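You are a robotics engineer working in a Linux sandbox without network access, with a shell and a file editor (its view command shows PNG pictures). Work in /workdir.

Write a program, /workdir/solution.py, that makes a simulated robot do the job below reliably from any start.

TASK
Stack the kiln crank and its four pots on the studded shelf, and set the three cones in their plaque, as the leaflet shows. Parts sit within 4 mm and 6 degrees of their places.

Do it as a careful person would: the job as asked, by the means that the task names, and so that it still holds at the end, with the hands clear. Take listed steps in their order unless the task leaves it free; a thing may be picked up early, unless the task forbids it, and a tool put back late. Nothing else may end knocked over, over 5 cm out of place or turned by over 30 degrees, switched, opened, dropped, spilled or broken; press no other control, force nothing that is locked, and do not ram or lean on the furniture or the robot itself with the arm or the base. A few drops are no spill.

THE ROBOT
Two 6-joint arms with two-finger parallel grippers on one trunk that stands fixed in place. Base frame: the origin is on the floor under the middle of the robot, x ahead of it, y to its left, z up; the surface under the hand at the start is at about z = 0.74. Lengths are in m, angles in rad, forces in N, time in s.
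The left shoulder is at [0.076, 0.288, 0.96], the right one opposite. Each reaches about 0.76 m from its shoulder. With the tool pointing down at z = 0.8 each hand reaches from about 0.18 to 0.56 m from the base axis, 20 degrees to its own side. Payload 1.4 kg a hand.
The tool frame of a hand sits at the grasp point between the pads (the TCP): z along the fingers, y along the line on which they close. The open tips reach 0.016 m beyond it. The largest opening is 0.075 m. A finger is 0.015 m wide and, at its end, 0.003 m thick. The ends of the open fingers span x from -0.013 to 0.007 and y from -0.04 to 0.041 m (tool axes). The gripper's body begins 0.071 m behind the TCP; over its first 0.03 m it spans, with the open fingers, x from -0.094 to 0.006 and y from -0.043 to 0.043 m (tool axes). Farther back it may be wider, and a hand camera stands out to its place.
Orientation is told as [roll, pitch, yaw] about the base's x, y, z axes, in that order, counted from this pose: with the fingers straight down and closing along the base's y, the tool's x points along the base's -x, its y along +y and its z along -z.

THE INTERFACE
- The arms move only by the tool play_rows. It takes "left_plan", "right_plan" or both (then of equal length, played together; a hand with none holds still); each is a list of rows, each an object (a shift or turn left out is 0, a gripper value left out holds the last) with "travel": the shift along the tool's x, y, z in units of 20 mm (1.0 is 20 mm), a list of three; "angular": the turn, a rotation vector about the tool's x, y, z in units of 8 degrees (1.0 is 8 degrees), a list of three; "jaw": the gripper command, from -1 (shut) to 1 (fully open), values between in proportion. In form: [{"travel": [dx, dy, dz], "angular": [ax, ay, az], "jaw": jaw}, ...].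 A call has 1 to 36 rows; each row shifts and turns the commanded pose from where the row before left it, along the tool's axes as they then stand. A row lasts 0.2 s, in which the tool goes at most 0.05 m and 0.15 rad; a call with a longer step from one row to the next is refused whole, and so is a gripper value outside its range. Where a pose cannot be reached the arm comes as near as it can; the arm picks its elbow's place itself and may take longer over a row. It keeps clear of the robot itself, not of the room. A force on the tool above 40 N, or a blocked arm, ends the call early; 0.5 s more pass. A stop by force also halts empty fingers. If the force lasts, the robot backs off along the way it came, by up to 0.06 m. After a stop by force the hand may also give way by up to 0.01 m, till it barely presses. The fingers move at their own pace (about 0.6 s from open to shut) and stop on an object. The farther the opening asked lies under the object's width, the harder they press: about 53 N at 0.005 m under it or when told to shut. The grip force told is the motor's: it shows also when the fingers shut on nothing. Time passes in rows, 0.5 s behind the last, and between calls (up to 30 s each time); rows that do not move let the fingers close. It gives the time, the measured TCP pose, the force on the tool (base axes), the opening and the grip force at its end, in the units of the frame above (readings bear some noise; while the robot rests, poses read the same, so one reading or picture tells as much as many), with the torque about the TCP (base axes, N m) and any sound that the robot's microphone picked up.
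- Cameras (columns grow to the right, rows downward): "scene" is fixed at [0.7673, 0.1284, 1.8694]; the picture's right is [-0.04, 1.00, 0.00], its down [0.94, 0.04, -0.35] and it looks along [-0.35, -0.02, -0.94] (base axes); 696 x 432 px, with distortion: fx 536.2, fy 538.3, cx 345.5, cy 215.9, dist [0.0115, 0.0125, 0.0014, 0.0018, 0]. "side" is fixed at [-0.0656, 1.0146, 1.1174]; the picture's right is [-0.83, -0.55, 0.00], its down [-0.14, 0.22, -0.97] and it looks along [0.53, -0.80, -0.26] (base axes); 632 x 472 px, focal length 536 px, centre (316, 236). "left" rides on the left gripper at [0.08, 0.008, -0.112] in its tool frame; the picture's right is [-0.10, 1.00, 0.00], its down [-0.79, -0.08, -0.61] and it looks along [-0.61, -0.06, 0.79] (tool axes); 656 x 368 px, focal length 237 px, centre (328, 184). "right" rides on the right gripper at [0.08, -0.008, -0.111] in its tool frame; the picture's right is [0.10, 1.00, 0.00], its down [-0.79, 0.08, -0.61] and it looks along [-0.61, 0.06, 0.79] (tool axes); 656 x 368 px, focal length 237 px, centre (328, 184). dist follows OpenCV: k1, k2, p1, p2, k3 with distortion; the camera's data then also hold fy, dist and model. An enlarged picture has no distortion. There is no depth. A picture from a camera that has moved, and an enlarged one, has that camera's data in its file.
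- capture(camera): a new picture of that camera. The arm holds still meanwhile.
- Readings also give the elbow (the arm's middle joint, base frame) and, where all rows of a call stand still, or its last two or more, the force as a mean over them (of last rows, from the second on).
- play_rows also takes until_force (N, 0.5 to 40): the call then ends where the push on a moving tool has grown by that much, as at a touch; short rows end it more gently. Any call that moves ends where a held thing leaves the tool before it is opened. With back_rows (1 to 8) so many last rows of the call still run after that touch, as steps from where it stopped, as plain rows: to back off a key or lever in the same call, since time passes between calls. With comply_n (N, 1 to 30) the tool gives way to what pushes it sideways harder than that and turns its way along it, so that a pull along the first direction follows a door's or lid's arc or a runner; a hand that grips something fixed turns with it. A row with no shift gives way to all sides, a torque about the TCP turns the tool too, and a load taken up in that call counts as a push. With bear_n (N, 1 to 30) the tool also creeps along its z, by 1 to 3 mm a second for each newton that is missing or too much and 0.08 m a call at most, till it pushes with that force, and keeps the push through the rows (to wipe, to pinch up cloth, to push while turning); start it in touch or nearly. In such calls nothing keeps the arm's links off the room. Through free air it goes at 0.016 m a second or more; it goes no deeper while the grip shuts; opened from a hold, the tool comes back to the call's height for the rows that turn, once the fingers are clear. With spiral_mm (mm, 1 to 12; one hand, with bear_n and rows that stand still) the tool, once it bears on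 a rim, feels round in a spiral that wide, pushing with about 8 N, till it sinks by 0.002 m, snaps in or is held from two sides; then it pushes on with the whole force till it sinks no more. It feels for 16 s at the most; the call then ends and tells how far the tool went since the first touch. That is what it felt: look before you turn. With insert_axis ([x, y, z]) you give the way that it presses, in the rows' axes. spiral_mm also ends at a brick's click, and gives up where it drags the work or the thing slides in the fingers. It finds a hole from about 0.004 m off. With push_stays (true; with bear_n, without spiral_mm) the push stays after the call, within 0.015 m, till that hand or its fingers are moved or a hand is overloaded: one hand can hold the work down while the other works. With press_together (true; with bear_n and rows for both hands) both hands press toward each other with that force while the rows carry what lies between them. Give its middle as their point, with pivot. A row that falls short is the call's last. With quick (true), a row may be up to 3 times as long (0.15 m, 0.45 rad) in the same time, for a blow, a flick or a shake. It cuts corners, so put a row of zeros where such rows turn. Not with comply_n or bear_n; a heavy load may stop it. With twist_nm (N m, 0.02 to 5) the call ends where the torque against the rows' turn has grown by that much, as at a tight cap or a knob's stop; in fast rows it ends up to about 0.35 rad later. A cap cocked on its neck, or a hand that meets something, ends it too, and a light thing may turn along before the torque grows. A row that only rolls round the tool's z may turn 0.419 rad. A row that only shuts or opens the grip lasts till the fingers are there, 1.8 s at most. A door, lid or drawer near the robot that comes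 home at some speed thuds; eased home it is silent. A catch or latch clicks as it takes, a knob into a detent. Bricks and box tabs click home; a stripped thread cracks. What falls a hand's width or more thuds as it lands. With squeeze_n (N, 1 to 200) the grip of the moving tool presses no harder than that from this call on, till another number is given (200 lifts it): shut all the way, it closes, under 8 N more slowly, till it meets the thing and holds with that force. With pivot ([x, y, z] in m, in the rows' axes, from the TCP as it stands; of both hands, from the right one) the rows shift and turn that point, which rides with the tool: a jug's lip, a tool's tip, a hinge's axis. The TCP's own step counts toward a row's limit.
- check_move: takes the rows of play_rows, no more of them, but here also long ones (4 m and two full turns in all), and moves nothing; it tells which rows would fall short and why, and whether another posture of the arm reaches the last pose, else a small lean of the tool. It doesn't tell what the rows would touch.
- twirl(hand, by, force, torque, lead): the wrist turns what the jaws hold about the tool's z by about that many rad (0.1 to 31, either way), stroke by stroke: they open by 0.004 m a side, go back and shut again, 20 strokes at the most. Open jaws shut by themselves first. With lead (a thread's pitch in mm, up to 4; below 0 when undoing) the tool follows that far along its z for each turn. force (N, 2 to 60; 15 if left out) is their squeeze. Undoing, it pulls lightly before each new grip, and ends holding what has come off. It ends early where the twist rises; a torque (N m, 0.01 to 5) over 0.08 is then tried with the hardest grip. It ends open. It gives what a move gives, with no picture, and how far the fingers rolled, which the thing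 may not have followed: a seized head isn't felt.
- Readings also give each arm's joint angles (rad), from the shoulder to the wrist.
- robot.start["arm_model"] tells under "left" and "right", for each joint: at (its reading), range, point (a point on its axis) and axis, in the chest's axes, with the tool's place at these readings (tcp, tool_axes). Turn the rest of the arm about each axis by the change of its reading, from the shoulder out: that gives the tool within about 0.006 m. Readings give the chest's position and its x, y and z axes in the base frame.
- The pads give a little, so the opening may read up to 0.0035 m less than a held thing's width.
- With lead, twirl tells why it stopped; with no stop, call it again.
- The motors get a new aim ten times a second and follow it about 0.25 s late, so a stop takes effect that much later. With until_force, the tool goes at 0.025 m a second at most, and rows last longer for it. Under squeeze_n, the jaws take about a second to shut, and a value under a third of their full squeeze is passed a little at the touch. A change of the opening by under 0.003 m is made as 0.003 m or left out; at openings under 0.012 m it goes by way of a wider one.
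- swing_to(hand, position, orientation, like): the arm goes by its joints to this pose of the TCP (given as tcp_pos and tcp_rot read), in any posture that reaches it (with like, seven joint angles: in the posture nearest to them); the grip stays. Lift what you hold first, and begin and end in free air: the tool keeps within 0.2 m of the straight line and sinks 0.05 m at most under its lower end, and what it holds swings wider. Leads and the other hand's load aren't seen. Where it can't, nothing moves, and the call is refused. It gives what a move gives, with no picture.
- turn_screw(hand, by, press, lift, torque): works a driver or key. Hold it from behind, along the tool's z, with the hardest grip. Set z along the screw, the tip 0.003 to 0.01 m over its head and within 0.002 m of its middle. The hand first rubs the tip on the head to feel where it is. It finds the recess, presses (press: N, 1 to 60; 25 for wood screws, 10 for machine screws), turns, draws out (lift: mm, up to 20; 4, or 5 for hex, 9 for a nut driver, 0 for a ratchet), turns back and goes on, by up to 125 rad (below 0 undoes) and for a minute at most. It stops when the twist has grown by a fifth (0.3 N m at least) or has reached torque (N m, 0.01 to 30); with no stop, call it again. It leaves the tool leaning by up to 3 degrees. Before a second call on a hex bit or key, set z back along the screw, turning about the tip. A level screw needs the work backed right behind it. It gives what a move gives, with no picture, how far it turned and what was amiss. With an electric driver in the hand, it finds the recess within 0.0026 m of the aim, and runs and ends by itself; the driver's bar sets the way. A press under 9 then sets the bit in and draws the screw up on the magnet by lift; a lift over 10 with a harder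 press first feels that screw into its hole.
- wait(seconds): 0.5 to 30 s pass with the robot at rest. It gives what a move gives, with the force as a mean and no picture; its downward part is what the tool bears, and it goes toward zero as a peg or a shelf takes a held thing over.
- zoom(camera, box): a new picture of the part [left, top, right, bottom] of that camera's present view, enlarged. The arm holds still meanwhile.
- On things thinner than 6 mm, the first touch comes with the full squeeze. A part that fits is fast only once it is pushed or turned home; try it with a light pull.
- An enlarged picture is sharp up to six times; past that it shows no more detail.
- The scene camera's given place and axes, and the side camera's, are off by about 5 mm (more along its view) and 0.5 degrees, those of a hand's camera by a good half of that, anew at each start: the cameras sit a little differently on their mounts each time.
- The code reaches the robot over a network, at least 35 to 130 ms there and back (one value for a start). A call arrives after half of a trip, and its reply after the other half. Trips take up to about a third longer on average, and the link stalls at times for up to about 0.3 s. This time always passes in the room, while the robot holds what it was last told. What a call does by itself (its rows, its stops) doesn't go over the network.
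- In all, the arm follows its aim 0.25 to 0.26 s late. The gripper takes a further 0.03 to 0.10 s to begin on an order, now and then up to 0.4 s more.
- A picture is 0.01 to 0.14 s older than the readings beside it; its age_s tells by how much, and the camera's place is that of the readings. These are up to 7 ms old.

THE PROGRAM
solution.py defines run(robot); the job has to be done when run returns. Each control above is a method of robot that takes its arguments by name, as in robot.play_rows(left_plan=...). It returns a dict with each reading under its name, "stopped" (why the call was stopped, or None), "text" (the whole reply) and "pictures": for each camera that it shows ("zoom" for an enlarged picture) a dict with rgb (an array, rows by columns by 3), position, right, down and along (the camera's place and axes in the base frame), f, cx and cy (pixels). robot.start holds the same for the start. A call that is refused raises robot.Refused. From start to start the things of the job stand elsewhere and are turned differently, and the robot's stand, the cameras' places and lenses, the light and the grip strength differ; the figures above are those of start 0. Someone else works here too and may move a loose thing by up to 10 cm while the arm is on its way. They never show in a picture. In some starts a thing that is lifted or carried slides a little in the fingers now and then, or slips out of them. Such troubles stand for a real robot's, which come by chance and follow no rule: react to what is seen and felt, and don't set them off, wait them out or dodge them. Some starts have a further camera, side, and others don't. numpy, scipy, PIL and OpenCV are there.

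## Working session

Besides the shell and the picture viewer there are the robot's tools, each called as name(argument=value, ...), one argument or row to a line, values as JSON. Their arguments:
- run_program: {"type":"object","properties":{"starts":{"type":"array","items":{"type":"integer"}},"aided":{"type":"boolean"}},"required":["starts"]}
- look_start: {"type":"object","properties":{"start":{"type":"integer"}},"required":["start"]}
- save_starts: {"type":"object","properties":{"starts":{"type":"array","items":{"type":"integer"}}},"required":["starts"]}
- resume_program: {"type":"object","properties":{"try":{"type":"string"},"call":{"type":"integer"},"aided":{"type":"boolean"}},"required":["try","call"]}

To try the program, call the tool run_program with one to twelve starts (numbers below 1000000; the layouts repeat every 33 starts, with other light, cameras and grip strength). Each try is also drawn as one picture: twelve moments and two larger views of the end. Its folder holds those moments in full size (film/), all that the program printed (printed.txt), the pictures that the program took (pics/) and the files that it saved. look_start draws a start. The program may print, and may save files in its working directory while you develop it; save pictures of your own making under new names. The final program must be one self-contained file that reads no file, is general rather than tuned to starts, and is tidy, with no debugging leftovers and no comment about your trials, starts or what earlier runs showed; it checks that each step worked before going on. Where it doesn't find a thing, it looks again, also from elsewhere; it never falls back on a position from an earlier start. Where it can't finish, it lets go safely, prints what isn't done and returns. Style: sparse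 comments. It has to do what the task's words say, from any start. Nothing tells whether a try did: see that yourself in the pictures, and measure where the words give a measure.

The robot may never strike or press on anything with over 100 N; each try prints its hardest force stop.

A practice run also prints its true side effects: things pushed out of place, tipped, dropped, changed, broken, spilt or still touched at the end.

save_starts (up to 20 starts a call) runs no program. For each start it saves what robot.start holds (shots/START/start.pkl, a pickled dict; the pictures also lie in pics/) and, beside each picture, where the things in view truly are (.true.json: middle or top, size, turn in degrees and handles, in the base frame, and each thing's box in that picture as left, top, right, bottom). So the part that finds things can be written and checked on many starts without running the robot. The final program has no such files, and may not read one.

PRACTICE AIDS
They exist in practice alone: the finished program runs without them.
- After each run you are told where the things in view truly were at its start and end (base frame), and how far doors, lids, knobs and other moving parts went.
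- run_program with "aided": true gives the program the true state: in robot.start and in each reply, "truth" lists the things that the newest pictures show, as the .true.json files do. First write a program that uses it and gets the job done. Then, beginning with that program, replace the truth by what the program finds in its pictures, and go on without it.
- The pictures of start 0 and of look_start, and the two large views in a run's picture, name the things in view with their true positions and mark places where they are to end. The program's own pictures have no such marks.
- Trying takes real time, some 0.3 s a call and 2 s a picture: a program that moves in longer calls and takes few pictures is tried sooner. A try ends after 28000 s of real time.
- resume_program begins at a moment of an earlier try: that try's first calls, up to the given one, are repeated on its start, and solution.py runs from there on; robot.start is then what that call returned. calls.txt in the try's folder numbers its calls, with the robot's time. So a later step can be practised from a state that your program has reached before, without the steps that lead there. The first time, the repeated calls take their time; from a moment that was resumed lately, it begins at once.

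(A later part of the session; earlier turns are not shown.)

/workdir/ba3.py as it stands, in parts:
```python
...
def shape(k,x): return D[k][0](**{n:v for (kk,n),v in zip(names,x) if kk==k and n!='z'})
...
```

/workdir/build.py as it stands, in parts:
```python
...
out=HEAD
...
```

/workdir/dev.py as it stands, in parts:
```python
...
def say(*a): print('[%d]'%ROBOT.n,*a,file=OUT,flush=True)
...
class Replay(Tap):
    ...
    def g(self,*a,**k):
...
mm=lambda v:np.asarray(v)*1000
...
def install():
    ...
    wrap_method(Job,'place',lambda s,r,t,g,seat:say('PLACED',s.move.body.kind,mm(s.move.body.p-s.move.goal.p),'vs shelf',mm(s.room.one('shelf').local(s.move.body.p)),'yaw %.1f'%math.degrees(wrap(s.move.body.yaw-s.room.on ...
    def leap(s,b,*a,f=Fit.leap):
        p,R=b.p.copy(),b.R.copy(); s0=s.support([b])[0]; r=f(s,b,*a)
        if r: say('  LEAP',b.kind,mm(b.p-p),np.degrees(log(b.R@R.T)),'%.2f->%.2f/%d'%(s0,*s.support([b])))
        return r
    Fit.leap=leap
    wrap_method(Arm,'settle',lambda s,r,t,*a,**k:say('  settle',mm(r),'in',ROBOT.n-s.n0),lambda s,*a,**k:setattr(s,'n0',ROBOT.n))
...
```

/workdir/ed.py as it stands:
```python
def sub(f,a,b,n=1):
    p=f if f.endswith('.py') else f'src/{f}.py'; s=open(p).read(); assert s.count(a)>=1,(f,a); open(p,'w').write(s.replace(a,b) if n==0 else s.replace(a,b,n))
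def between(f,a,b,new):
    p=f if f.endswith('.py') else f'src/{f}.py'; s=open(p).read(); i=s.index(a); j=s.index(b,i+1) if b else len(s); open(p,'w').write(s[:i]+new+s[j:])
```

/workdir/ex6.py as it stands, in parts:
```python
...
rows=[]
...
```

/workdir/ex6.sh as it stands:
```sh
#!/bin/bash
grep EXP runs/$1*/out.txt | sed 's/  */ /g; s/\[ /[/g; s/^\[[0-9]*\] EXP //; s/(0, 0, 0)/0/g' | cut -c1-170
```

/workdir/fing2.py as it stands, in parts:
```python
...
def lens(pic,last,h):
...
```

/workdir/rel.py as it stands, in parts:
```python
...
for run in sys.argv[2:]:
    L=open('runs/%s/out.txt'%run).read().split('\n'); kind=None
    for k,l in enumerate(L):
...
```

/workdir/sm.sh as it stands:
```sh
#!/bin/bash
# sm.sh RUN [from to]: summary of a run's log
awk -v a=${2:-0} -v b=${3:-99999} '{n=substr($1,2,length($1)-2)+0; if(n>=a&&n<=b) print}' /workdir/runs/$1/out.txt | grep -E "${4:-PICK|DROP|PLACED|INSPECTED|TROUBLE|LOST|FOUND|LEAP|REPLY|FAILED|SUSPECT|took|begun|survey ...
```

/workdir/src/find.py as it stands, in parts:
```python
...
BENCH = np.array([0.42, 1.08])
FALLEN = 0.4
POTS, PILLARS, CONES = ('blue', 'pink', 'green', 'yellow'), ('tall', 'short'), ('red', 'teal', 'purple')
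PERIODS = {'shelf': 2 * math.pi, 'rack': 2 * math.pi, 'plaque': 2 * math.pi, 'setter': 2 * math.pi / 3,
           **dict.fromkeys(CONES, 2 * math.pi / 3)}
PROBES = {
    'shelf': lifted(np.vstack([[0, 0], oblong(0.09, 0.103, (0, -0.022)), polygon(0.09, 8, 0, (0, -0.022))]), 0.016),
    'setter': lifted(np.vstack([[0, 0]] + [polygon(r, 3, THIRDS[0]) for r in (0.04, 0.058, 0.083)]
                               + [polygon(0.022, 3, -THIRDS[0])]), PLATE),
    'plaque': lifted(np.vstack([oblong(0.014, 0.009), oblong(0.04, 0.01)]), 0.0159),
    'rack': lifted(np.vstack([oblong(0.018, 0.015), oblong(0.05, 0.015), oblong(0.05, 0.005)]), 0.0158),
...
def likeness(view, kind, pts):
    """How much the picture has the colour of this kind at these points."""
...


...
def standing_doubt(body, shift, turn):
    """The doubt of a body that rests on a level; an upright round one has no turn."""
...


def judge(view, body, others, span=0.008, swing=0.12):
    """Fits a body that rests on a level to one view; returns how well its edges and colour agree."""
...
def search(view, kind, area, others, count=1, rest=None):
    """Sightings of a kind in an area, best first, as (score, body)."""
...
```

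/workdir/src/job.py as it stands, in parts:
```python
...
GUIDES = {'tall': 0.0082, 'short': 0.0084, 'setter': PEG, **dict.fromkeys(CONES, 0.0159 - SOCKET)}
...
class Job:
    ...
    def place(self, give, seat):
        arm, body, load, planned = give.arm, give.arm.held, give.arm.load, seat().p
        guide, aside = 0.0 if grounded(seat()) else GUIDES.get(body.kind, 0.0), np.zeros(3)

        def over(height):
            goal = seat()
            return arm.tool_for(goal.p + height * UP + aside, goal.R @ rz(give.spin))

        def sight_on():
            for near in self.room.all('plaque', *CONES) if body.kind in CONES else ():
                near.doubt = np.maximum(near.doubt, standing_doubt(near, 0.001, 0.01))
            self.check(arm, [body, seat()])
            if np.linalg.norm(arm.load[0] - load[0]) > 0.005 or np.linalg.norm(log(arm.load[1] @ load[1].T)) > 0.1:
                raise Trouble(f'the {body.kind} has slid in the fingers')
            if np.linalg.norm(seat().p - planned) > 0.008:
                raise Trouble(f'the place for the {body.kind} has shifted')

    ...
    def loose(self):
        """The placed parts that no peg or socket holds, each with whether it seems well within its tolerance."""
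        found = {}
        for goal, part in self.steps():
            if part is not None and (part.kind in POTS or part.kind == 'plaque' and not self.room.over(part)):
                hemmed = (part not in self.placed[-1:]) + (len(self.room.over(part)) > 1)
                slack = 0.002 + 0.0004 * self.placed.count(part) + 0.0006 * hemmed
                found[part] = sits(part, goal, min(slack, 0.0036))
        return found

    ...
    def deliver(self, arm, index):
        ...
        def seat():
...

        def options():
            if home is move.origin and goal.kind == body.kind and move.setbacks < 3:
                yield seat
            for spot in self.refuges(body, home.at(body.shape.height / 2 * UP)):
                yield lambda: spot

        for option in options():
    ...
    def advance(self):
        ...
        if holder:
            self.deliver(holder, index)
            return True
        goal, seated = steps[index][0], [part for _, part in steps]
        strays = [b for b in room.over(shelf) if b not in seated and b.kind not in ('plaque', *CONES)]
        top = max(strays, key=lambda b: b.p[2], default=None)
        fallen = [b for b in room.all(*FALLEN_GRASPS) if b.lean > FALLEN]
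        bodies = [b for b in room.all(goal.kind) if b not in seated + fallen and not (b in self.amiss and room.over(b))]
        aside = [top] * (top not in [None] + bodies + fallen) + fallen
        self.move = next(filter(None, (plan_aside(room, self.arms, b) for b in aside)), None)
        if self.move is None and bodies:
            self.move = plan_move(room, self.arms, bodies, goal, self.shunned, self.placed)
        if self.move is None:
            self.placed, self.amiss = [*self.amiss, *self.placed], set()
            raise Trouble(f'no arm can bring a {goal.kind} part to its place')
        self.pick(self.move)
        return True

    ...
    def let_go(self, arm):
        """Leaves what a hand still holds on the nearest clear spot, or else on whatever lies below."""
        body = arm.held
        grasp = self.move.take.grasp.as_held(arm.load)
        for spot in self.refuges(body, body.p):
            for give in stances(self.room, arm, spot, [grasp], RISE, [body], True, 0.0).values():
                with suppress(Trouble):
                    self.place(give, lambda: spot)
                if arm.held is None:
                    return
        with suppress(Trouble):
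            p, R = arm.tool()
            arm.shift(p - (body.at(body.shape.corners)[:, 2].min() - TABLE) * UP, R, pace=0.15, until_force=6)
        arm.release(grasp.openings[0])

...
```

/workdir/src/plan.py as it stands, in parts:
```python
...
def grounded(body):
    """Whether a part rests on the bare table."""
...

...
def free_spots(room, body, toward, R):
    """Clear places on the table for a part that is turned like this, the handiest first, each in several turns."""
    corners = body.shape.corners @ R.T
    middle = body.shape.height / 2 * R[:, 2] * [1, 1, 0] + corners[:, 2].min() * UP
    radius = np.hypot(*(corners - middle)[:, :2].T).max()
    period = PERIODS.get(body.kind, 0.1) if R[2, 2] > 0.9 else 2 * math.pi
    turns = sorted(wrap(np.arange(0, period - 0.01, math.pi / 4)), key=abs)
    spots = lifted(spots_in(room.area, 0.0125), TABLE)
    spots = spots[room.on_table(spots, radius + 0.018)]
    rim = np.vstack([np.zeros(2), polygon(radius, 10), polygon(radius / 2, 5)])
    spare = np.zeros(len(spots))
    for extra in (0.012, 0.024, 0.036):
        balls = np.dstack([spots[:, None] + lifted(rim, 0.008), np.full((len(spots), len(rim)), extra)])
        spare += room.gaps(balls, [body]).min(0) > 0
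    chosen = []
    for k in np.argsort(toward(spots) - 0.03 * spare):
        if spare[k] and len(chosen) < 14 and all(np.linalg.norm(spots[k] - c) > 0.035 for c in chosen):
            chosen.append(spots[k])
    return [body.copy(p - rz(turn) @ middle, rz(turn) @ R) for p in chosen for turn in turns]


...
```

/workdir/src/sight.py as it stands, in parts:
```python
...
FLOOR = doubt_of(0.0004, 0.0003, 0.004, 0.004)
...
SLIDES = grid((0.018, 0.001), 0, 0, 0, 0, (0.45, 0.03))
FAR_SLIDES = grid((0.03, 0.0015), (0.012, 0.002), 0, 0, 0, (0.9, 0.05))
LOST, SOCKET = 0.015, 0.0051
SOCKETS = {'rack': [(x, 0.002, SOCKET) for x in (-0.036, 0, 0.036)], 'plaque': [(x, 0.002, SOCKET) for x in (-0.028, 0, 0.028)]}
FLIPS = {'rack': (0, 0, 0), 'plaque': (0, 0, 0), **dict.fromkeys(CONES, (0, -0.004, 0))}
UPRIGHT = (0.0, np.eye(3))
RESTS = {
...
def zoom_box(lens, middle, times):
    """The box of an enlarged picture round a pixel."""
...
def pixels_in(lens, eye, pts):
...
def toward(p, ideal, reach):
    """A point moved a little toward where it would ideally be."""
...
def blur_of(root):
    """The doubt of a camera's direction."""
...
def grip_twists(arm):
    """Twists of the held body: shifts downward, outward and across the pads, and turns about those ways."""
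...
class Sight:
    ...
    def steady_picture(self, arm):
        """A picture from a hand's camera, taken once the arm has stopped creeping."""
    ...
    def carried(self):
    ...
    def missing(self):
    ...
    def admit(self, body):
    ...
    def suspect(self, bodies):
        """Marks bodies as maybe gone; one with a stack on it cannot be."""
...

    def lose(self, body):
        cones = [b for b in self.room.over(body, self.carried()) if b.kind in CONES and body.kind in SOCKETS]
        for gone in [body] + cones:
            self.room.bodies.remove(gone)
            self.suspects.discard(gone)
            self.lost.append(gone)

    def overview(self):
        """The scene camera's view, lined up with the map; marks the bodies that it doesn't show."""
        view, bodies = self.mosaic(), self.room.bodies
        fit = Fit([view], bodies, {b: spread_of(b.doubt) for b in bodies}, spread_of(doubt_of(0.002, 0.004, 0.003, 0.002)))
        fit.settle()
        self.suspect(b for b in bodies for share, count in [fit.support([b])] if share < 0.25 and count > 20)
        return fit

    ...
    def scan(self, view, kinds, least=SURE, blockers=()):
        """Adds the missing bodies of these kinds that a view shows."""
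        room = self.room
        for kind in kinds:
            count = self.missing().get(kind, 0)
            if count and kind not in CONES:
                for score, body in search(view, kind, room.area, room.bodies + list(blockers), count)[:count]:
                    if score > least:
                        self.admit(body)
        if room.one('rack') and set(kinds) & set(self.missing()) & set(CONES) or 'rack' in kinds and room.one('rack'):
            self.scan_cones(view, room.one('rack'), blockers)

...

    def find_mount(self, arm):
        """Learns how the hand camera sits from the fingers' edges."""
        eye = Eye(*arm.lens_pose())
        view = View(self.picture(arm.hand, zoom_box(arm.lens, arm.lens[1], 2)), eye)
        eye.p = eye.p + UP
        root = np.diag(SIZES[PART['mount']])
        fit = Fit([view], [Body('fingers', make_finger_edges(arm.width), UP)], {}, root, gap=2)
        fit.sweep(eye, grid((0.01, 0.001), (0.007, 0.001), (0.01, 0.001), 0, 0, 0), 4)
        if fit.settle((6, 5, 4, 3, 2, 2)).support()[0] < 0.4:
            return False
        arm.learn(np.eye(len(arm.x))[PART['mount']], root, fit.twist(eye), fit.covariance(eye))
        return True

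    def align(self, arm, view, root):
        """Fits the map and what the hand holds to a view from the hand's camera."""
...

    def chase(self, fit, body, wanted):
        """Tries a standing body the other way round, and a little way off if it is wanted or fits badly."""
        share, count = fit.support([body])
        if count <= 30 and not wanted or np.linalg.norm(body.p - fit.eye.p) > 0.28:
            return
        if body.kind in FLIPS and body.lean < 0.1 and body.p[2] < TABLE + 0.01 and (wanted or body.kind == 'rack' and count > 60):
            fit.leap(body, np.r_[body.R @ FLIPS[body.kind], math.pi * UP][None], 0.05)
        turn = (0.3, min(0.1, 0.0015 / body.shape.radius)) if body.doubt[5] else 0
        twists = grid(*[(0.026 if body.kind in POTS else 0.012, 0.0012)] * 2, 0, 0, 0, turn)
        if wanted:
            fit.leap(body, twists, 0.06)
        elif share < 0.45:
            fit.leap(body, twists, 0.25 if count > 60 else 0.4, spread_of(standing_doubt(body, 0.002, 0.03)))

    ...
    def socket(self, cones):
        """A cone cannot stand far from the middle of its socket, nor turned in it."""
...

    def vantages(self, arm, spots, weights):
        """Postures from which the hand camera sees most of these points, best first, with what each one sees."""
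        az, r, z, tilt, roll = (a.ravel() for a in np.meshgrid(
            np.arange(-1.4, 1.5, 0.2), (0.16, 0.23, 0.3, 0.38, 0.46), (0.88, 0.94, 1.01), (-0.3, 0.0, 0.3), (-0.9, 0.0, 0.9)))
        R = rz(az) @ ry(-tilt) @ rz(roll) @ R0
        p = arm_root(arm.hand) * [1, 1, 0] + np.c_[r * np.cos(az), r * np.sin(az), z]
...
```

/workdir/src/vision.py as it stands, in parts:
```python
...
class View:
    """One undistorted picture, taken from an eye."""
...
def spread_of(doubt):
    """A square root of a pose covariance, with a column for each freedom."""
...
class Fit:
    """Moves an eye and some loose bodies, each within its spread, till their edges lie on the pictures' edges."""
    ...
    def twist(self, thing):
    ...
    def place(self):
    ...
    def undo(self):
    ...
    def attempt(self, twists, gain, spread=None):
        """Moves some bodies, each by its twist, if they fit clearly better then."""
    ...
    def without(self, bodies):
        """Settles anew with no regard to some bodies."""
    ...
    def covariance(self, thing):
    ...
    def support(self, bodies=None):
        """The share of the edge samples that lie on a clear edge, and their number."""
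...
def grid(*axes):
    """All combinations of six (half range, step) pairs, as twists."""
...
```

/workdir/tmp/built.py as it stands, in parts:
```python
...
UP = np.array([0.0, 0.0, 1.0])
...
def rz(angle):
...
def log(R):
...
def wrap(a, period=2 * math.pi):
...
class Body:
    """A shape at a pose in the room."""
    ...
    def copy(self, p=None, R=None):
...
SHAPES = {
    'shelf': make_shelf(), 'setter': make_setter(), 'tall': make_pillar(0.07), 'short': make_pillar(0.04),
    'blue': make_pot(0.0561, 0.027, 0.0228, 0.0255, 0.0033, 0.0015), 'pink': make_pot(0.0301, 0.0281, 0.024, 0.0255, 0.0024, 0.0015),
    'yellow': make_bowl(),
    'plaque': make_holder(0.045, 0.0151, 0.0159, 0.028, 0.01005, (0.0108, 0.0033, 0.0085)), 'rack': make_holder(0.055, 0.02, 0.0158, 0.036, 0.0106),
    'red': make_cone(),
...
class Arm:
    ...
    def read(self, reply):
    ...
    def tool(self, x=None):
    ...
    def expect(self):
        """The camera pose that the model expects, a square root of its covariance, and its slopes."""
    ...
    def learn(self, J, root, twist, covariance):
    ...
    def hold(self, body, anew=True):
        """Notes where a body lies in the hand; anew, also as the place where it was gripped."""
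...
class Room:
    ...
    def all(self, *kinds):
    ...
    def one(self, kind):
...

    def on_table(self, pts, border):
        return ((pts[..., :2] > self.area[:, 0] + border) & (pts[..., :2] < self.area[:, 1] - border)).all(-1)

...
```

```bash
cd /workdir && python - <<'E'
from ed import *
sub('sight',"LOST, SOCKET = 0.015, 0.0051\nSOCKETS = {'rack': [(x, 0.002, SOCKET) for x in (-0.036, 0, 0.036)], 'plaque': [(x, 0.002, SOCKET) for x in (-0.028, 0, 0.028)]}\nFLIPS = {'rack': (0, 0, 0), 'plaque': (0, 0, 0), **dict.fromkeys(CONES, (0, -0.004, 0))}\n","LOST = 0.015\n")
sub('find',"FALLEN = 0.4\n","FALLEN, SOCKET = 0.4, 0.0051\nSOCKETS = {kind: [(k * pitch, 0.002, SOCKET) for k in (-1, 0, 1)] for kind, pitch in (('rack', 0.036), ('plaque', 0.028))}\n")
sub('room',"    def on_table(self",'''    def cones_in(self, holder, skip=()):
        """The cones that stand in a body's sockets."""
        return [b for b in self.all(*CONES) if b not in skip and b.lean < 0.1
                and any(math.dist(b.p, holder.at(at)) < 0.004 for at in SOCKETS.get(holder.kind, ()))]

    def free_sockets(self, holder, skip=()):
        cones = [b for b in self.all(*CONES) if b not in skip]
        return [p for p in holder.at(SOCKETS[holder.kind]) if all(math.dist(p, b.p) > 0.012 for b in cones)]

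    def socketed(self, body):
        """A cone's pose in the socket that it stands at; any other pose as it is."""
        for holder in self.all(*SOCKETS) if body.kind in CONES else ():
            for at in holder.at(SOCKETS[holder.kind]):
                if math.dist(body.p, at) < 0.012:
                    return body.copy(at, holder.R)
        return body

    def on_table(self''')
between('sight','    def lose(self','    def overview','''    def lose(self, body):
        for gone in [body] + self.room.cones_in(body, self.carried()):
            self.room.bodies.remove(gone)
            self.suspects.discard(gone)
            self.lost.append(gone)

''')
between('sight',"        if room.one('rack') and set(kinds)","    def find_mount",'''        for holder in room.all(*SOCKETS) if set(kinds) & {*CONES, *SOCKETS} else ():
            self.scan_cones(view, holder, blockers)

    def scan_cones(self, view, holder, blockers):
        """Tells the cones in a holder by colour, and which way round a rack stands."""
        room, kinds, options = self.room, [k for k in CONES if k in self.missing()], []
        unsure = holder.kind == 'rack' and not room.cones_in(holder)
        for turn in (0, math.pi)[:1 + unsure] if kinds and holder.lean < 0.1 else ():
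            turned = holder.copy(R=holder.R @ rz(turn))
            free = room.free_sockets(turned)
            order = max(permutations(free + [None] * (len(kinds) - len(free)), len(kinds)), key=lambda ps: sum(
                likeness(view, k, p + PROBES[k]).mean() for k, p in zip(kinds, ps) if p is not None))
            cones = [Body(k, SHAPES[k], p, turned.R) for k, p in zip(kinds, order) if p is not None]
            scores = [judge(view, b, room.bodies + cones + list(blockers), 0.003, 0.1) for b in cones]
            options.append((sum(scores), turned.R, [b for b, score in zip(cones, scores) if score > 0.4]))
        _, R, cones = max(options, key=lambda o: o[0], default=(0, None, []))
        for body in cones:
            holder.R = R
            self.admit(room.socketed(body))

''')
between('sight','    def chase(self','    def vantages','''    def chase(self, fit, body, cones, wanted):
        """Tries a standing body, with the cones in it, a little way off if it is wanted or fits badly."""
        share, count = fit.support([body])
        turn = (0.3, min(0.1, 0.0015 / body.shape.radius)) if body.doubt[5] else 0
        twists = grid(*[(0.026 if body.kind in POTS else 0.012, 0.0012)] * 2, 0, 0, 0, turn)
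        if wanted:
            fit.leap(body, twists, 0.06, along=cones)
        elif share < 0.45 and count > 30:
            fit.leap(body, twists, 0.25 if count > 60 else 0.4, spread_of(standing_doubt(body, 0.002, 0.03)), cones)

    def flip(self, fit, holder, cones, wanted):
        """Tries a holder on the table the other way round, with each of its cones in its own socket."""
        share, count = fit.support([holder, *cones])
        if holder.lean < 0.1 and grounded(holder) and (wanted or cones and count > 60 and fit.support(cones)[0] < 0.6):
            shifts = {holder: np.zeros(3), **dict.fromkeys(cones, holder.R @ [0, -0.004, 0])}
            fit.attempt({b: np.r_[shift, math.pi * UP] for b, shift in shifts.items()}, 0.03 if wanted else 0.08)

    def follow_slide(self, fit, arm):
        """Tries the held part at other places in the fingers; returns whether it lies at one."""
        held, (p, R), ways = arm.held, arm.tool(), grip_twists(arm)
        slid = fit.leap(held, SLIDES @ ways.T, 0.1)
        if fit.support([held])[0] < 0.45:
            slid |= fit.leap(held, FAR_SLIDES @ ways.T, 0.2)
        if held.kind in CONES and fit.support([held])[0] < 0.82:
            slid |= fit.attempt({held: np.r_[2 * R[:, 1] * ((p - held.p) @ R[:, 1]), math.pi * held.R[:, 2]]}, 0.1)
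        return slid

    def look(self, arm, focus=(), target=None):
        """Corrects the arm, what it holds and the bodies in view from its camera; a focus is also seen enlarged."""
        picture, held = self.steady_picture(arm), arm.held
        eye, root, J = arm.expect()
        cones = {b: self.room.cones_in(b, [held]) for b in self.room.bodies if b is not held}
        seated = sum(cones.values(), [])
        fit = self.align(arm, View(picture, eye), root)
        standing = [b for b in fit.bodies if b is not held]
        near = [b for b in standing if b not in seated and np.linalg.norm(b.p - eye.p) < 0.28 and blur_of(root) < LOST]
        for body in near:
            self.chase(fit, body, cones[body], target in (body, *cones[body]))
        if focus:
            uv = pixels_in(arm.lens, eye, np.vstack([b.at(b.shape.corners) for b in focus]))
            times = float(np.clip((arm.lens[2] / (np.ptp(uv, axis=0) + 16)).min(), 1.6, 4))
            box = zoom_box(arm.lens, (uv.min(0) + uv.max(0)) / 2, times)
            fit.views.append(View(self.picture(arm.hand, box), eye))
            fit.again((6, 4, 3, 2))
        for body in (b for b in near if b.kind in SOCKETS):
            self.flip(fit, body, cones[body], target in (body, *cones[body]))
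        slid = held is not None and self.follow_slide(fit, arm)
        astray = [b for b in standing for share, count in [fit.support([b])]
                  if share < 0.35 and count > 30 and np.linalg.norm(b.p - eye.p) < 0.4]
        if astray:
            fit.without(astray)
        share, count = fit.support([b for b in standing if b not in astray])
        proven = share >= 0.5 and count >= 60 * (1 + len(astray))
        if not proven and (blur_of(root) > LOST or len(astray) > 2 or (count >= 60 and share < 0.45)):
            fit.undo()
            return None
        arm.learn(J, root, fit.twist(eye), fit.covariance(eye))
        if held is not None:
            arm.hold(held, slid)
        self.suspect(astray)
        for body in standing:
            share, count = fit.support([body])
            if share > 0.55 and count > 15:
                self.suspects.discard(body)
                body.doubt = np.maximum(np.sqrt(np.diag(fit.covariance(body))), FLOOR) * (body.doubt > 0)
        for cone in seated:  # it has little play in its socket
            home = self.room.socketed(cone)
            turn = wrap(cone.yaw - home.yaw, PERIODS[cone.kind])
            cone.p, cone.R = toward(home.p, cone.p, 0.0005), rz(cone.yaw - turn + np.clip(turn, -0.03, 0.03))
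        return fit

''')
sub('plan','''    """Clear places on the table for a part that is turned like this, the handiest first, each in several turns."""
''','''    """Clear places on the table for a part that is turned like this, the handiest first, each in several turns."""
    if body.kind in CONES:
        return [body.copy(p, rack.R) for rack in room.all('rack') for p in room.free_sockets(rack, [body])]
''')
sub('job',"0.0 if grounded(seat()) else GUIDES.get(body.kind, 0.0), np.zeros(3)","GUIDES.get(body.kind, 0.0) * (body.kind in CONES or not grounded(seat())), np.zeros(3)")
sub('job',"self.room.all('plaque', *CONES) if body","self.room.all(*SOCKETS, *CONES) if body")
sub('job',"                yield lambda: spot\n","                yield lambda: self.room.socketed(spot)\n")
sub('job',"self.place(give, lambda: spot)","self.place(give, lambda: self.room.socketed(spot))")
sub('job',"(part.kind in POTS or part.kind == 'plaque' and not self.room.over(part)):","part.kind in (*POTS, 'plaque'):")
sub('job','''        aside = [top] * (top not in [None] + bodies + fallen) + fallen
''','''        cones = [cone for b in room.all(goal.kind) for cone in room.cones_in(b)]
        aside = cones or [top] * (top not in [None] + bodies + fallen) + fallen
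''')
sub('job',"if self.move is None and bodies:","if self.move is None and bodies and not cones:")
sub('dev.py','''    def leap(s,b,*a,f=Fit.leap):
        p,R=b.p.copy(),b.R.copy(); s0=s.support([b])[0]; r=f(s,b,*a)
        if r: say('  LEAP',b.kind,mm(b.p-p),np.degrees(log(b.R@R.T)),'%.2f->%.2f/%d'%(s0,*s.support([b])))
        return r
    Fit.leap=leap''','''    def attempt(s,tw,*a,f=Fit.attempt):
        b=next(iter(tw)); p,R=b.p.copy(),b.R.copy(); s0=s.support(tw); flip=np.linalg.norm(tw[b][3:])>3; got=[]
        def again(r,g=s.again): g(r); got.append(s.support(tw)); return s
        if flip: s.again=again
        r=f(s,tw,*a); s.__dict__.pop('again',0)
        if flip: say('  FLIPPED' if r else '  noflip',b.kind,len(tw),'%.2f/%d->%.2f/%d'%(*s0,*got[0]))
        elif r: say('  LEAP',b.kind,mm(b.p-p),np.degrees(log(b.R@R.T)),'%.2f->%.2f/%d'%(s0[0],*s.support(tw)))
        return r
    Fit.attempt=attempt''')
sub('sm.sh','LEAP|','LEAP|FLIPPED|')
E
./sm.sh 024_start14 0 700 "PICK|LEAP|TROUBLE|LOST|FOUND|SUSPECT" | cut -c1-130 | head -70
```

```text
[18] LEAP rack [-0. -0. 0.] [0. 0. 180.] 0.84->0.91/186
[28] LEAP purple [-1.6 -4. 0. ] [0. 0. 11.3] 0.14->0.68/32
[28] PICK blue left [530.3 -146.7 740. ] -> [549. 211.5 756. ] tilt 54 pt [0. 0. 38.] cost 0.3+0.0
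[57] PICK tall left [480.6 67.4 740. ] -> [621.4 213.3 756. ] tilt 35 pt [0. 0. 56.] cost 0.0+0.0
[85] PICK tall left [556.8 -44.8 740. ] -> [514.5 148.2 756. ] tilt 41 pt [0. 0. 56.] cost 0.0+0.0
[104] LEAP rack [-0. 0.1 0. ] [0. 0. 180.] 0.82->0.91/54
[115] PICK tall left [618.1 -24. 740. ] -> [511.7 272.6 756. ] tilt 54 pt [0. 0. 56.] cost 0.0+0.0
[143] PICK setter left [401.1 410.7 740. ] -> [549.5 211.2 826. ] tilt 20 pt [0. 44. 6.] cost 0.0+0.2
[157] look l [0.3 -0.2 0.4 -0.5 0.4 0.1] 0.80/1562 setter [0.6 0.2 0.1 -1.8 -9.3 6.5] 0.79/496 SUSPECT [('setter', '0.38/73')] 4s
[177] PICK pink right [456.9 -267.5 740. ] -> [330. -73.5 740. ] tilt 20 pt [0. 0. 17.] cost 0.1+0.0
[193] LEAP teal [4.7 -2.5 0. ] [0. 0. 17.4] 0.13->0.96/35
[194] look r [-0.9 -1.4 -1.2 1.5 0.8 1.1] 0.78/1741 pink [-0.7 -0.2 0.4 5.1 5.7 0. ] 0.75/567 SUSPECT [('purple', '0.09/42'), ('re
[194] TROUBLE the red is not where it was
[197] look r [-0.1 -0.2 0.2 0.5 -1.2 -1.8] 0.86/971 pink [-0.3 -0.1 0.1 1.8 4.6 -0. ] 0.74/164 SUSPECT [('purple', '0.00/0'), ('re
[209] LEAP rack [-0. -0. 0.] [-0. -0. -180.] 0.85->0.95/153
[209] look l [0.2 -0.2 -0.4 -0.9 0.5 0.9] 0.90/1468 SUSPECT [('red', '0.48/27')] 2s
[211] look l [-0.7 -0.9 0.3 -0. -1. -1.4] 0.92/1329 SUSPECT [('red', '0.13/23')] 1s
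[213] look l [-0.3 -0.4 -0.5 0.3 0.6 0.8] 0.84/723 SUSPECT [('red', '0.10/28')] 2s
[215] look l [-0.2 -0.2 0.7 -1.7 0.5 0. ] 0.86/1436 SUSPECT [('red', '0.14/27')] 1s
[215] LOST red [412.2 -45.2 745.1]
[215] FOUND red [414.9 -44. 745.1] lean 0
[219] LEAP purple [8.5 0.1 0. ] [0. 0. 5.7] 0.02->0.95/33
[220] look r [0.2 -0.2 -0.7 1.5 0.8 0.2] 0.80/1766 pink [-0.7 -0.3 0.4 3.1 7.3 -0.1] 0.76/591 SUSPECT [('red', '0.08/48')] 4s
[220] TROUBLE the red is not where it was
[223] look r [-0.4 -0. 0.1 0.2 -0.2 -0.1] 0.87/974 pink [-0.4 -0.1 0.1 0.2 6.8 -0.1] 0.76/164 SUSPECT [('red', '0.00/0')] 1s
[241] look r [0.2 -0.2 -0.3 0.7 0.2 -0.3] 0.81/1784 pink [-0.7 -0.3 0.4 2.2 8.5 -0.1] 0.75/582 SUSPECT [('red', '0.12/47')] 6s
[241] TROUBLE the red is not where it was
[244] look r [-0. -0.2 0.1 0.1 -0.5 -1.2] 0.86/961 pink [-0.5 -0.2 0.1 -0.5 9.3 -0.1] 0.76/165 SUSPECT [('red', '0.00/0')] 2s
[261] LEAP red [4.7 -2.2 0. ] [0. 0. 5.6] 0.07->0.88/33
[273] PICK pink left [329.1 -73.7 740. ] -> [548.3 211.1 838. ] tilt 28 pt [0. 0. 17.] cost 2.1+1.4
[305] PICK short left [357.9 107. 740. ] -> [620.4 213.5 838. ] tilt 41 pt [0. 0. 26.] cost 0.0+0.0
[309] look l [-0.3 -0.2 0.1 0.2 2.1 -1. ] 0.84/3057 short [0. 0.1 0. 0. 0. 0. ] 0.91/477 SUSPECT [('red', '0.15/63')] 6s
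[313] look l [0.4 1.1 0. -1.2 0.4 2.2] 0.78/2791 short [0.4 -0.1 0. 0. 0. 0. ] 0.85/469 SUSPECT [('red', '0.10/35')] 8s
[318] look l [0.1 -0.1 -0. -0. 0.2 0.7] 0.79/3154 short [0.8 -0.5 -0.1 0.2 -1.1 -0. ] 0.85/348 SUSPECT [('red', '0.20/178')] 13s
[319] look l [0. -0.1 0.2 0.4 0.3 0.3] 0.83/1681 short [0.4 -0.3 -0. -0.8 -0.9 -0. ] 0.87/89 SUSPECT [('red', '0.31/45')] 10s
[330] look r [0.5 0.1 0.1 -0.8 0.5 -1. ] 0.90/1100 SUSPECT [('red', '0.86/15')] 2s
[332] look r [0.5 -0.2 -0.1 1. 0.5 -0.7] 0.85/810 SUSPECT [('red', '0.19/22')] 2s
[332] LOST red [420.9 -47.4 745.1]
[332] FOUND red [416.1 -49. 745.1] lean 0
[349] PICK short left [348.6 4.7 740. ] -> [514.8 148. 838. ] tilt 20 pt [0. 0. 26.] cost 0.0+0.1
[380] PICK short left [318.8 57. 740. ] -> [510.7 272.3 838. ] tilt 20 pt [0. 0. 26.] cost 0.0+0.0
[409] PICK setter left [542.9 409.7 740. ] -> [548.6 211.3 878. ] tilt 35 pt [0. 44. 6.] cost 0.0+0.0
[443] look l [-0.6 -0. -0. -0.8 0.9 1.7] 0.77/2449 pink [-0.4 0.2 0. 0. 0. 0. ] 0.68/364 SUSPECT [('purple', '0.13/39'), ('red', '
[443] PICK green right [540.4 -264.5 740. ] -> [330. 1.5 740. ] tilt 20 pt [0. 0. 17.] cost 1.5+0.0
[449] look r [0.1 -0.1 -0.5 0.9 -0.5 -0.1] 0.83/717 green [0.3 0.4 0. 0. 0. 0. ] 0.83/700 SUSPECT [('purple', '0.00/0'), ('red', '
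[454] look r [0. -0. -0. 0.2 -0.8 0. ] 0.89/753 green [0.1 0.1 0. 0. 0. 0. ] 0.89/719 SUSPECT [('purple', '0.00/0'), ('red', '0.00
[460] look r [-0. -0. -0.1 -0.2 0.1 0. ] 0.78/699 green [-0.8 0. -0.4 -8. 8.2 0.3] 0.77/682 SUSPECT [('purple', '0.00/0'), ('red',
[461] look r [-0. -0. -0. -0. 0. 0.] 0.74/185 green [-0.6 0.1 -0.7 -4.8 12.6 0.2] 0.72/167 SUSPECT [('purple', '0.00/0'), ('red', 
[492] PICK green left [328.5 0.9 740. ] -> [548.5 211.2 890. ] tilt 28 pt [0. 0. 17.] cost 0.0+1.4
[522] PICK short left [589.8 54.5 740. ] -> [620.4 213.7 890. ] tilt 41 pt [0. 0. 26.] cost 0.0+0.1
[551] PICK short left [493. -20.7 740. ] -> [514.5 147.9 890. ] tilt 28 pt [0. 0. 26.] cost 0.0+0.1
[554] LEAP teal [-4.4 -4.4 0. ] [0. 0. -6.1] 0.17->0.63/61
[554] LEAP purple [-6. 2.7 0. ] [0. 0. -17.2] 0.11->0.86/59
[558] LEAP teal [-1.2 7.4 0. ] [0. 0. -17.4] 0.35->0.96/53
[558] LEAP red [-3.8 -5.5 0. ] [0. 0. -17.4] 0.42->0.90/51
[578] PICK short left [438.3 -205.4 740. ] -> [510.7 272.8 890. ] tilt 46 pt [0. 0. 26.] cost 0.0+0.1
[606] PICK setter left [407. 635.2 740. ] -> [549.2 211.7 930. ] tilt 41 pt [0. 44. 6.] cost 0.0+0.0
[639] PICK yellow left [340.4 -167.2 740. ] -> [548.4 211.6 942. ] tilt 35 pt [0. 0. 23.5] cost 0.0+0.3
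[642] LEAP red [2.4 3.8 0. ] [0. 0. 11.5] 0.04->0.99/21
[678] PICK plaque left [324.2 194. 740. ] -> [445.9 208. 756. ] tilt 30 pt [-14. 0. 9.] cost 0.3+7.9Traceback (most recent call last):
  File "<stdin>", line 150, in <module>
  File "/workdir/ed.py", line 2, in sub
    p=f if f.endswith('.py') else f'src/{f}.py'; s=open(p).read(); assert s.count(a)>=1,(f,a); open(p,'w').write(s.replace(a,b) if n==0 else s.replace(a,b,n))
                                                   ~~~~^^^
FileNotFoundError: [Errno 2] No such file or directory: 'src/sm.sh.py'
```

```bash
cd /workdir && sed -i 's/LEAP|/LEAP|FLIPPED|/' sm.sh && (python dev.py 024_start14 0 200 | grep -E "flip|FLIP|LEAP|SUSP|TROUBLE|END|Error|PICK" | cut -c1-150 > tmp/r1.txt &  python dev.py 024_start14 709 734 | grep -vE "shift|settle" | cut -c1-150; wait; cat tmp/r1.txt)
```

```text
[709] PICK red left [414.6 -47.3 745.1] -> [447.7 234.8 761.1] tilt 41 pt [ 0.  -1.5 42. ] cost 0.5+0.2
[715]   noflip rack 4 0.58/1328->0.57/1254
[715]   look l [ 0.5  1.  -0.7  1.2 -0.1  0.7] 0.75/2398  red [ 1.3 -1.6  0.   0.   0.   3.4] 0.51/240 SUSPECT [('purple', '0.53/210'), ('teal', '0.24
[715] TROUBLE the purple is not where it was
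Setback: the purple is not where it was
[720]   look l [-0.5  0.8 -0.4  2.2  1.3 -2.1] 0.89/1308   1s
[720] PICK red left [415.8 -46.5 745.1] -> [447.8 234.6 761.1] tilt 41 pt [ 0.  -1.5 42. ] cost 1.7+0.2
[721] END of replay capture zoom
[16]   look l [-1.4  0.3  0.8 -0.3  0.1 -1.8] 0.88/1520  SUSPECT [('purple', '0.16/39'), ('teal', '0.09/39')] 1s
[18]   FLIPPED rack 4 0.71/278->0.91/283
[28] PICK blue left [ 530.5 -146.6  740. ] -> [549.1 211.5 756. ] tilt 54 pt [ 0.  0. 38.] cost 0.3+0.0
[57] PICK tall left [480.7  67.4 740. ] -> [621.5 213.3 756. ] tilt 35 pt [ 0.  0. 56.] cost 0.0+0.0
[85] PICK tall left [557.  -44.7 740. ] -> [514.7 148.4 756. ] tilt 41 pt [ 0.  0. 56.] cost 0.0+0.0
[115] PICK tall left [618.2 -23.9 740. ] -> [511.9 272.8 756. ] tilt 54 pt [ 0.  0. 56.] cost 0.0+0.0
[143] PICK setter left [401.  410.6 740. ] -> [549.6 211.2 826. ] tilt 20 pt [ 0. 44.  6.] cost 0.0+0.2
[157]   look l [ 0.3 -0.2  0.4 -0.5  0.4  0.2] 0.80/1561  setter [ 0.6  0.2  0.1 -1.9 -9.4  6.4] 0.78/497 SUSPECT [('setter', '0.39/72')] 2s
[177] PICK pink right [ 457.2 -267.5  740. ] -> [330.  -73.5 740. ] tilt 10 pt [ 0.  0. 17.] cost 0.0+0.0
[195] END of replay capture wait
```

```bash
cd /workdir && cat > t.py <<'E'
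import sys,re,subprocess
for run in sys.argv[1:]:
    L=open('runs/%s/out.txt'%run).read()
    for m in list(re.finditer(r'\[(\d+)\] PICK (red|teal|purple)',L))[:3]:
        a=int(m[1]); o=subprocess.run('python dev.py %s %d %d'%(run,a,a+34),shell=True,capture_output=True,text=True).stdout
        print(run,a,m[2],' | '.join(re.sub(r'\s+',' ',l)[:70] for l in o.split('\n') if re.search('flip|FLIP|LEAP|TROUBLE|Error|END',l)), 'held',re.findall(r'(?:red|teal|purple) \[[^]]*\] (\S+)',o)[1:],flush=True)
E
(python t.py 024_start12 024_start17 024_start22 > tmp/r1.txt & python t.py 023_start13 024_start15 024_start20; python dev.py 024_start14 726 745 | grep -vE "shift|settle" | cut -c1-150; wait; cat tmp/r1.txt)
```

```text
023_start13 654 red [660] noflip rack 4 0.91/1305->0.42/1365 | [664] noflip rack 4 0.87/1282->0.45/1381 | [672] noflip red 1 0.79/143->0.53/137 | [689] END of replay play_rows play_rows held ['0.94/244', '0.97/181', '0.77/144', '0.85/157', '0.86/239', 'vs']
023_start13 685 teal [692] noflip rack 3 0.91/870->0.64/866 | [696] noflip rack 3 0.85/786->0.60/790 | [720] END of replay capture capture held ['0.91/237', '0.83/185', '0.93/145', '0.90/157']
023_start13 721 purple [728] noflip rack 2 0.85/962->0.55/954 | [732] noflip rack 2 0.81/1084->0.57/1076 | [756] END of replay zoom zoom held ['0.95/247', '0.97/185', '0.95/151', '0.96/159', '0.93/245', 'vs']
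024_start15 611 red [618] noflip rack 4 0.94/1311->0.41/1372 | [622] noflip rack 4 0.91/1263->0.43/1366 | [646] END of replay play_rows play_rows held ['0.97/245', '0.99/189', '0.96/149', '0.97/163', '0.88/241', 'vs']
024_start15 642 teal [649] noflip rack 3 0.92/875->0.67/872 | [653] noflip rack 3 0.86/772->0.62/779 | [677] END of replay play_rows play_rows held ['0.93/232', '0.95/172', '0.92/140', '0.93/147', '0.92/151']
024_start15 692 purple [699] noflip rack 2 0.93/1006->0.56/992 | [703] noflip rack 2 0.84/1095->0.58/1086 | [727] END of replay zoom zoom held ['0.98/245', '0.98/186', '0.96/145', '0.98/159', '0.95/246', 'vs']
024_start20 611 red [618] noflip rack 4 0.91/1329->0.40/1391 | [622] noflip rack 4 0.87/1283->0.42/1390 | [646] END of replay play_rows play_rows held ['0.96/246', '0.99/185', '0.96/152', '0.89/160', '0.85/163']
024_start20 655 teal [659] noflip rack 3 0.88/955->0.40/910 | [663] noflip rack 3 0.94/1083->0.45/1033 | [689] noflip rack 2 0.91/1003->0.53/991 | [690] END of replay play_rows play_rows held ['0.95/241', '0.93/196', '0.94/151', '0.93/161', '0.96/238', 'vs', '0.95/242']
024_start20 685 purple [689] noflip rack 2 0.91/1003->0.53/990 | [695] noflip rack 2 0.87/1093->0.59/1070 | [720] END of replay play_rows play_rows held ['0.97/246', '0.99/190', '0.98/151', '0.96/164', '0.93/244', 'vs']
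[730]   FLIPPED red 1 0.76/149->0.99/136
[730]   look l [-0.4 -0.2 -0.2 -1.6 -1.5  1.2] 0.83/3100  red [-0.   0.7 -0.2 19.1 -9.8 -3.4] 0.99/136  4s
[730] TROUBLE the red has slid in the fingers
Setback: the red has slid in the fingers
[733]   look l [-0.6 -1.1 -0.3  0.4  1.4 -2.1] 0.83/2900  red [ 0.  -0.  -0.2  1.8 -1.4 -2.5] 0.97/144  1s
[740]   look l [-0.   1.2 -0.  -0.4  0.1  1.8] 0.82/2958  red [-0.  -0.1 -0.1  0.5 -0.5 -3.1] 0.97/145  2s
[746] END of replay zoom zoom
024_start12 684 red [691] noflip rack 4 0.86/1307->0.41/1370 | [695] noflip rack 4 0.85/1269->0.40/1365 | [719] END of replay play_rows play_rows held ['0.95/245', '0.98/208', '0.93/163', '0.92/178', '0.87/241', 'vs']
024_start12 717 teal [724] noflip rack 3 0.92/862->0.67/859 | [728] noflip rack 3 0.84/783->0.59/777 | [752] END of replay play_rows play_rows held ['0.89/235', '0.91/183', '0.96/142', '0.94/154', '0.94/228', 'vs']
024_start12 748 purple [755] noflip rack 2 0.86/1013->0.54/1002 | [759] noflip rack 2 0.82/1094->0.56/1091 | [783] END of replay play_rows play_rows held ['0.96/245', '0.97/202', '0.96/163', '0.96/173', '0.97/168']
024_start17 606 red [613] noflip rack 4 0.93/1312->0.41/1375 | [617] noflip rack 4 0.88/1279->0.45/1376 | [641] END of replay play_rows play_rows held ['0.96/246', '0.97/183', '0.90/150', '0.92/158', '0.90/167']
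024_start17 644 teal [648] noflip rack 3 0.92/936->0.39/895 | [652] noflip rack 3 0.90/1083->0.45/1055 | [679] END of replay zoom zoom held ['0.92/242', '0.93/176', '0.93/134', '0.90/149', '0.95/236', 'vs']
024_start17 675 purple [679] noflip rack 2 0.92/950->0.53/933 | [680] END of replay capture wait held []
024_start22 595 red [600] noflip rack 4 0.92/716->0.59/657 | [604] noflip rack 4 0.95/813->0.48/743 | [629] noflip rack 3 0.89/884->0.63/883 | [630] END of replay play_rows play_rows held ['0.95/156', '0.91/163', '0.88/134', '0.86/143', '0.91/225', 'vs', '0.93/228']
024_start22 624 teal [629] noflip rack 3 0.89/883->0.63/882 | [633] noflip rack 3 0.82/790->0.60/792 | [659] END of replay play_rows play_rows held ['0.86/237', '0.95/181', '0.94/141', '0.93/154', '0.93/232', 'vs']
024_start22 658 purple [663] noflip rack 2 0.95/635->0.64/638 | [667] noflip rack 2 0.90/715->0.59/714 | [693] END of replay play_rows play_rows held ['0.98/241', '0.97/183', '0.96/147', '0.93/155', '0.94/237', 'vs']
```

```bash
cd /workdir && python - <<'E'
from ed import *
sub('sight','''        share, count = fit.support([holder, *cones])
        if holder.lean < 0.1 and grounded(holder) and (wanted or cones and count > 60 and fit.support(cones)[0] < 0.6):
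''','''        share, count = fit.support(cones)
        if holder.lean < 0.1 and grounded(holder) and (share < 0.8 if wanted else share < 0.6 and count > 25):
''')
E
ls -d runs/025*; cat runs/025*/solution.py; python ex6.py 025 | cut -c1-600; ./ex6.sh 025 | awk '$2 ~ /^c/' | cut -c1-150 | head -60
```

```text
runs/025_start16
import sys; sys.path.insert(0,'/workdir')
import exp6
V=[dict(name='P2',d=-0.002),dict(name='P0',d=0.0),dict(name='H1',d=0.001),dict(name='H3',d=0.003),dict(name='P5',d=-0.005)]
def run(robot): exp6.run(robot,('024_start16',337),V*30)
variant H1: 4/26; H3: 3/26; P0: 3/27; P2: 2/27; P5: 2/26
contact, max tilt ('H', 0): 6/46; ('H', 1): 0/5; ('H', 2): 1/1; ('P', 0): 0/67; ('P', 1): 3/7; ('P', 2): 3/3; ('P', 3): 1/3
z ('H', 1): 1/3; ('H', 2): 1/6; ('H', 3): 0/11; ('H', 4): 2/11; ('H', 5): 2/13; ('H', 6): 1/7; ('H', 7): 0/1; ('P', 0): 2/64; ('P', 1): 2/8; ('P', 2): 2/5; ('P', 3): 1/2; ('P', 5): 0/1
lateral e ('H', 0.0): 1/7; ('H', 0.5): 4/26; ('H', 1.0): 2/16; ('H', 1.5): 0/3; ('P', 0.0): 0/4; ('P', 0.5): 2/36; ('P', 1.0): 2/22; ('P', 1.5): 0/13; ('P', 2.0): 1/3; ('P', 2.5): 1/1; ('P', 3.5): 1/1
tilt ('H', 0): 7/46; ('H', 1): 0/5; ('H', 2): 0/1; ('P', 0): 1/64; ('P', 1): 3/9; ('P', 2): 3/6; ('P', 4): 0/1
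down events [(5, 'P2', '(5, 11, 2)', [0.5, 0.3]), (15, 'P2', '(0, 12, 4)', [-1.1, -0.6]), (26, 'P0', '(15, 33, 3)', [2.3, -0.1]), (39, 'P5', '(1, 17, 0)', [3.4, 0.3]), (40, 'P2', '(7, 5, 0)', [0.1, -1.2]), (45, 'P2', '(2, 14, 0)', [-0.6, -0.1]), (61, 'P0', '(3, 7, 0)', [-0.0, -1.4]), (65, 'P2', '(12, 12, 0)', [0.3, -0.2]), (90, 'P2', '(15, 49, 0)', [0.6, -1.9]), (114, 'P5', '(8, 57, 0)', [-0.4, -1.0])]
```

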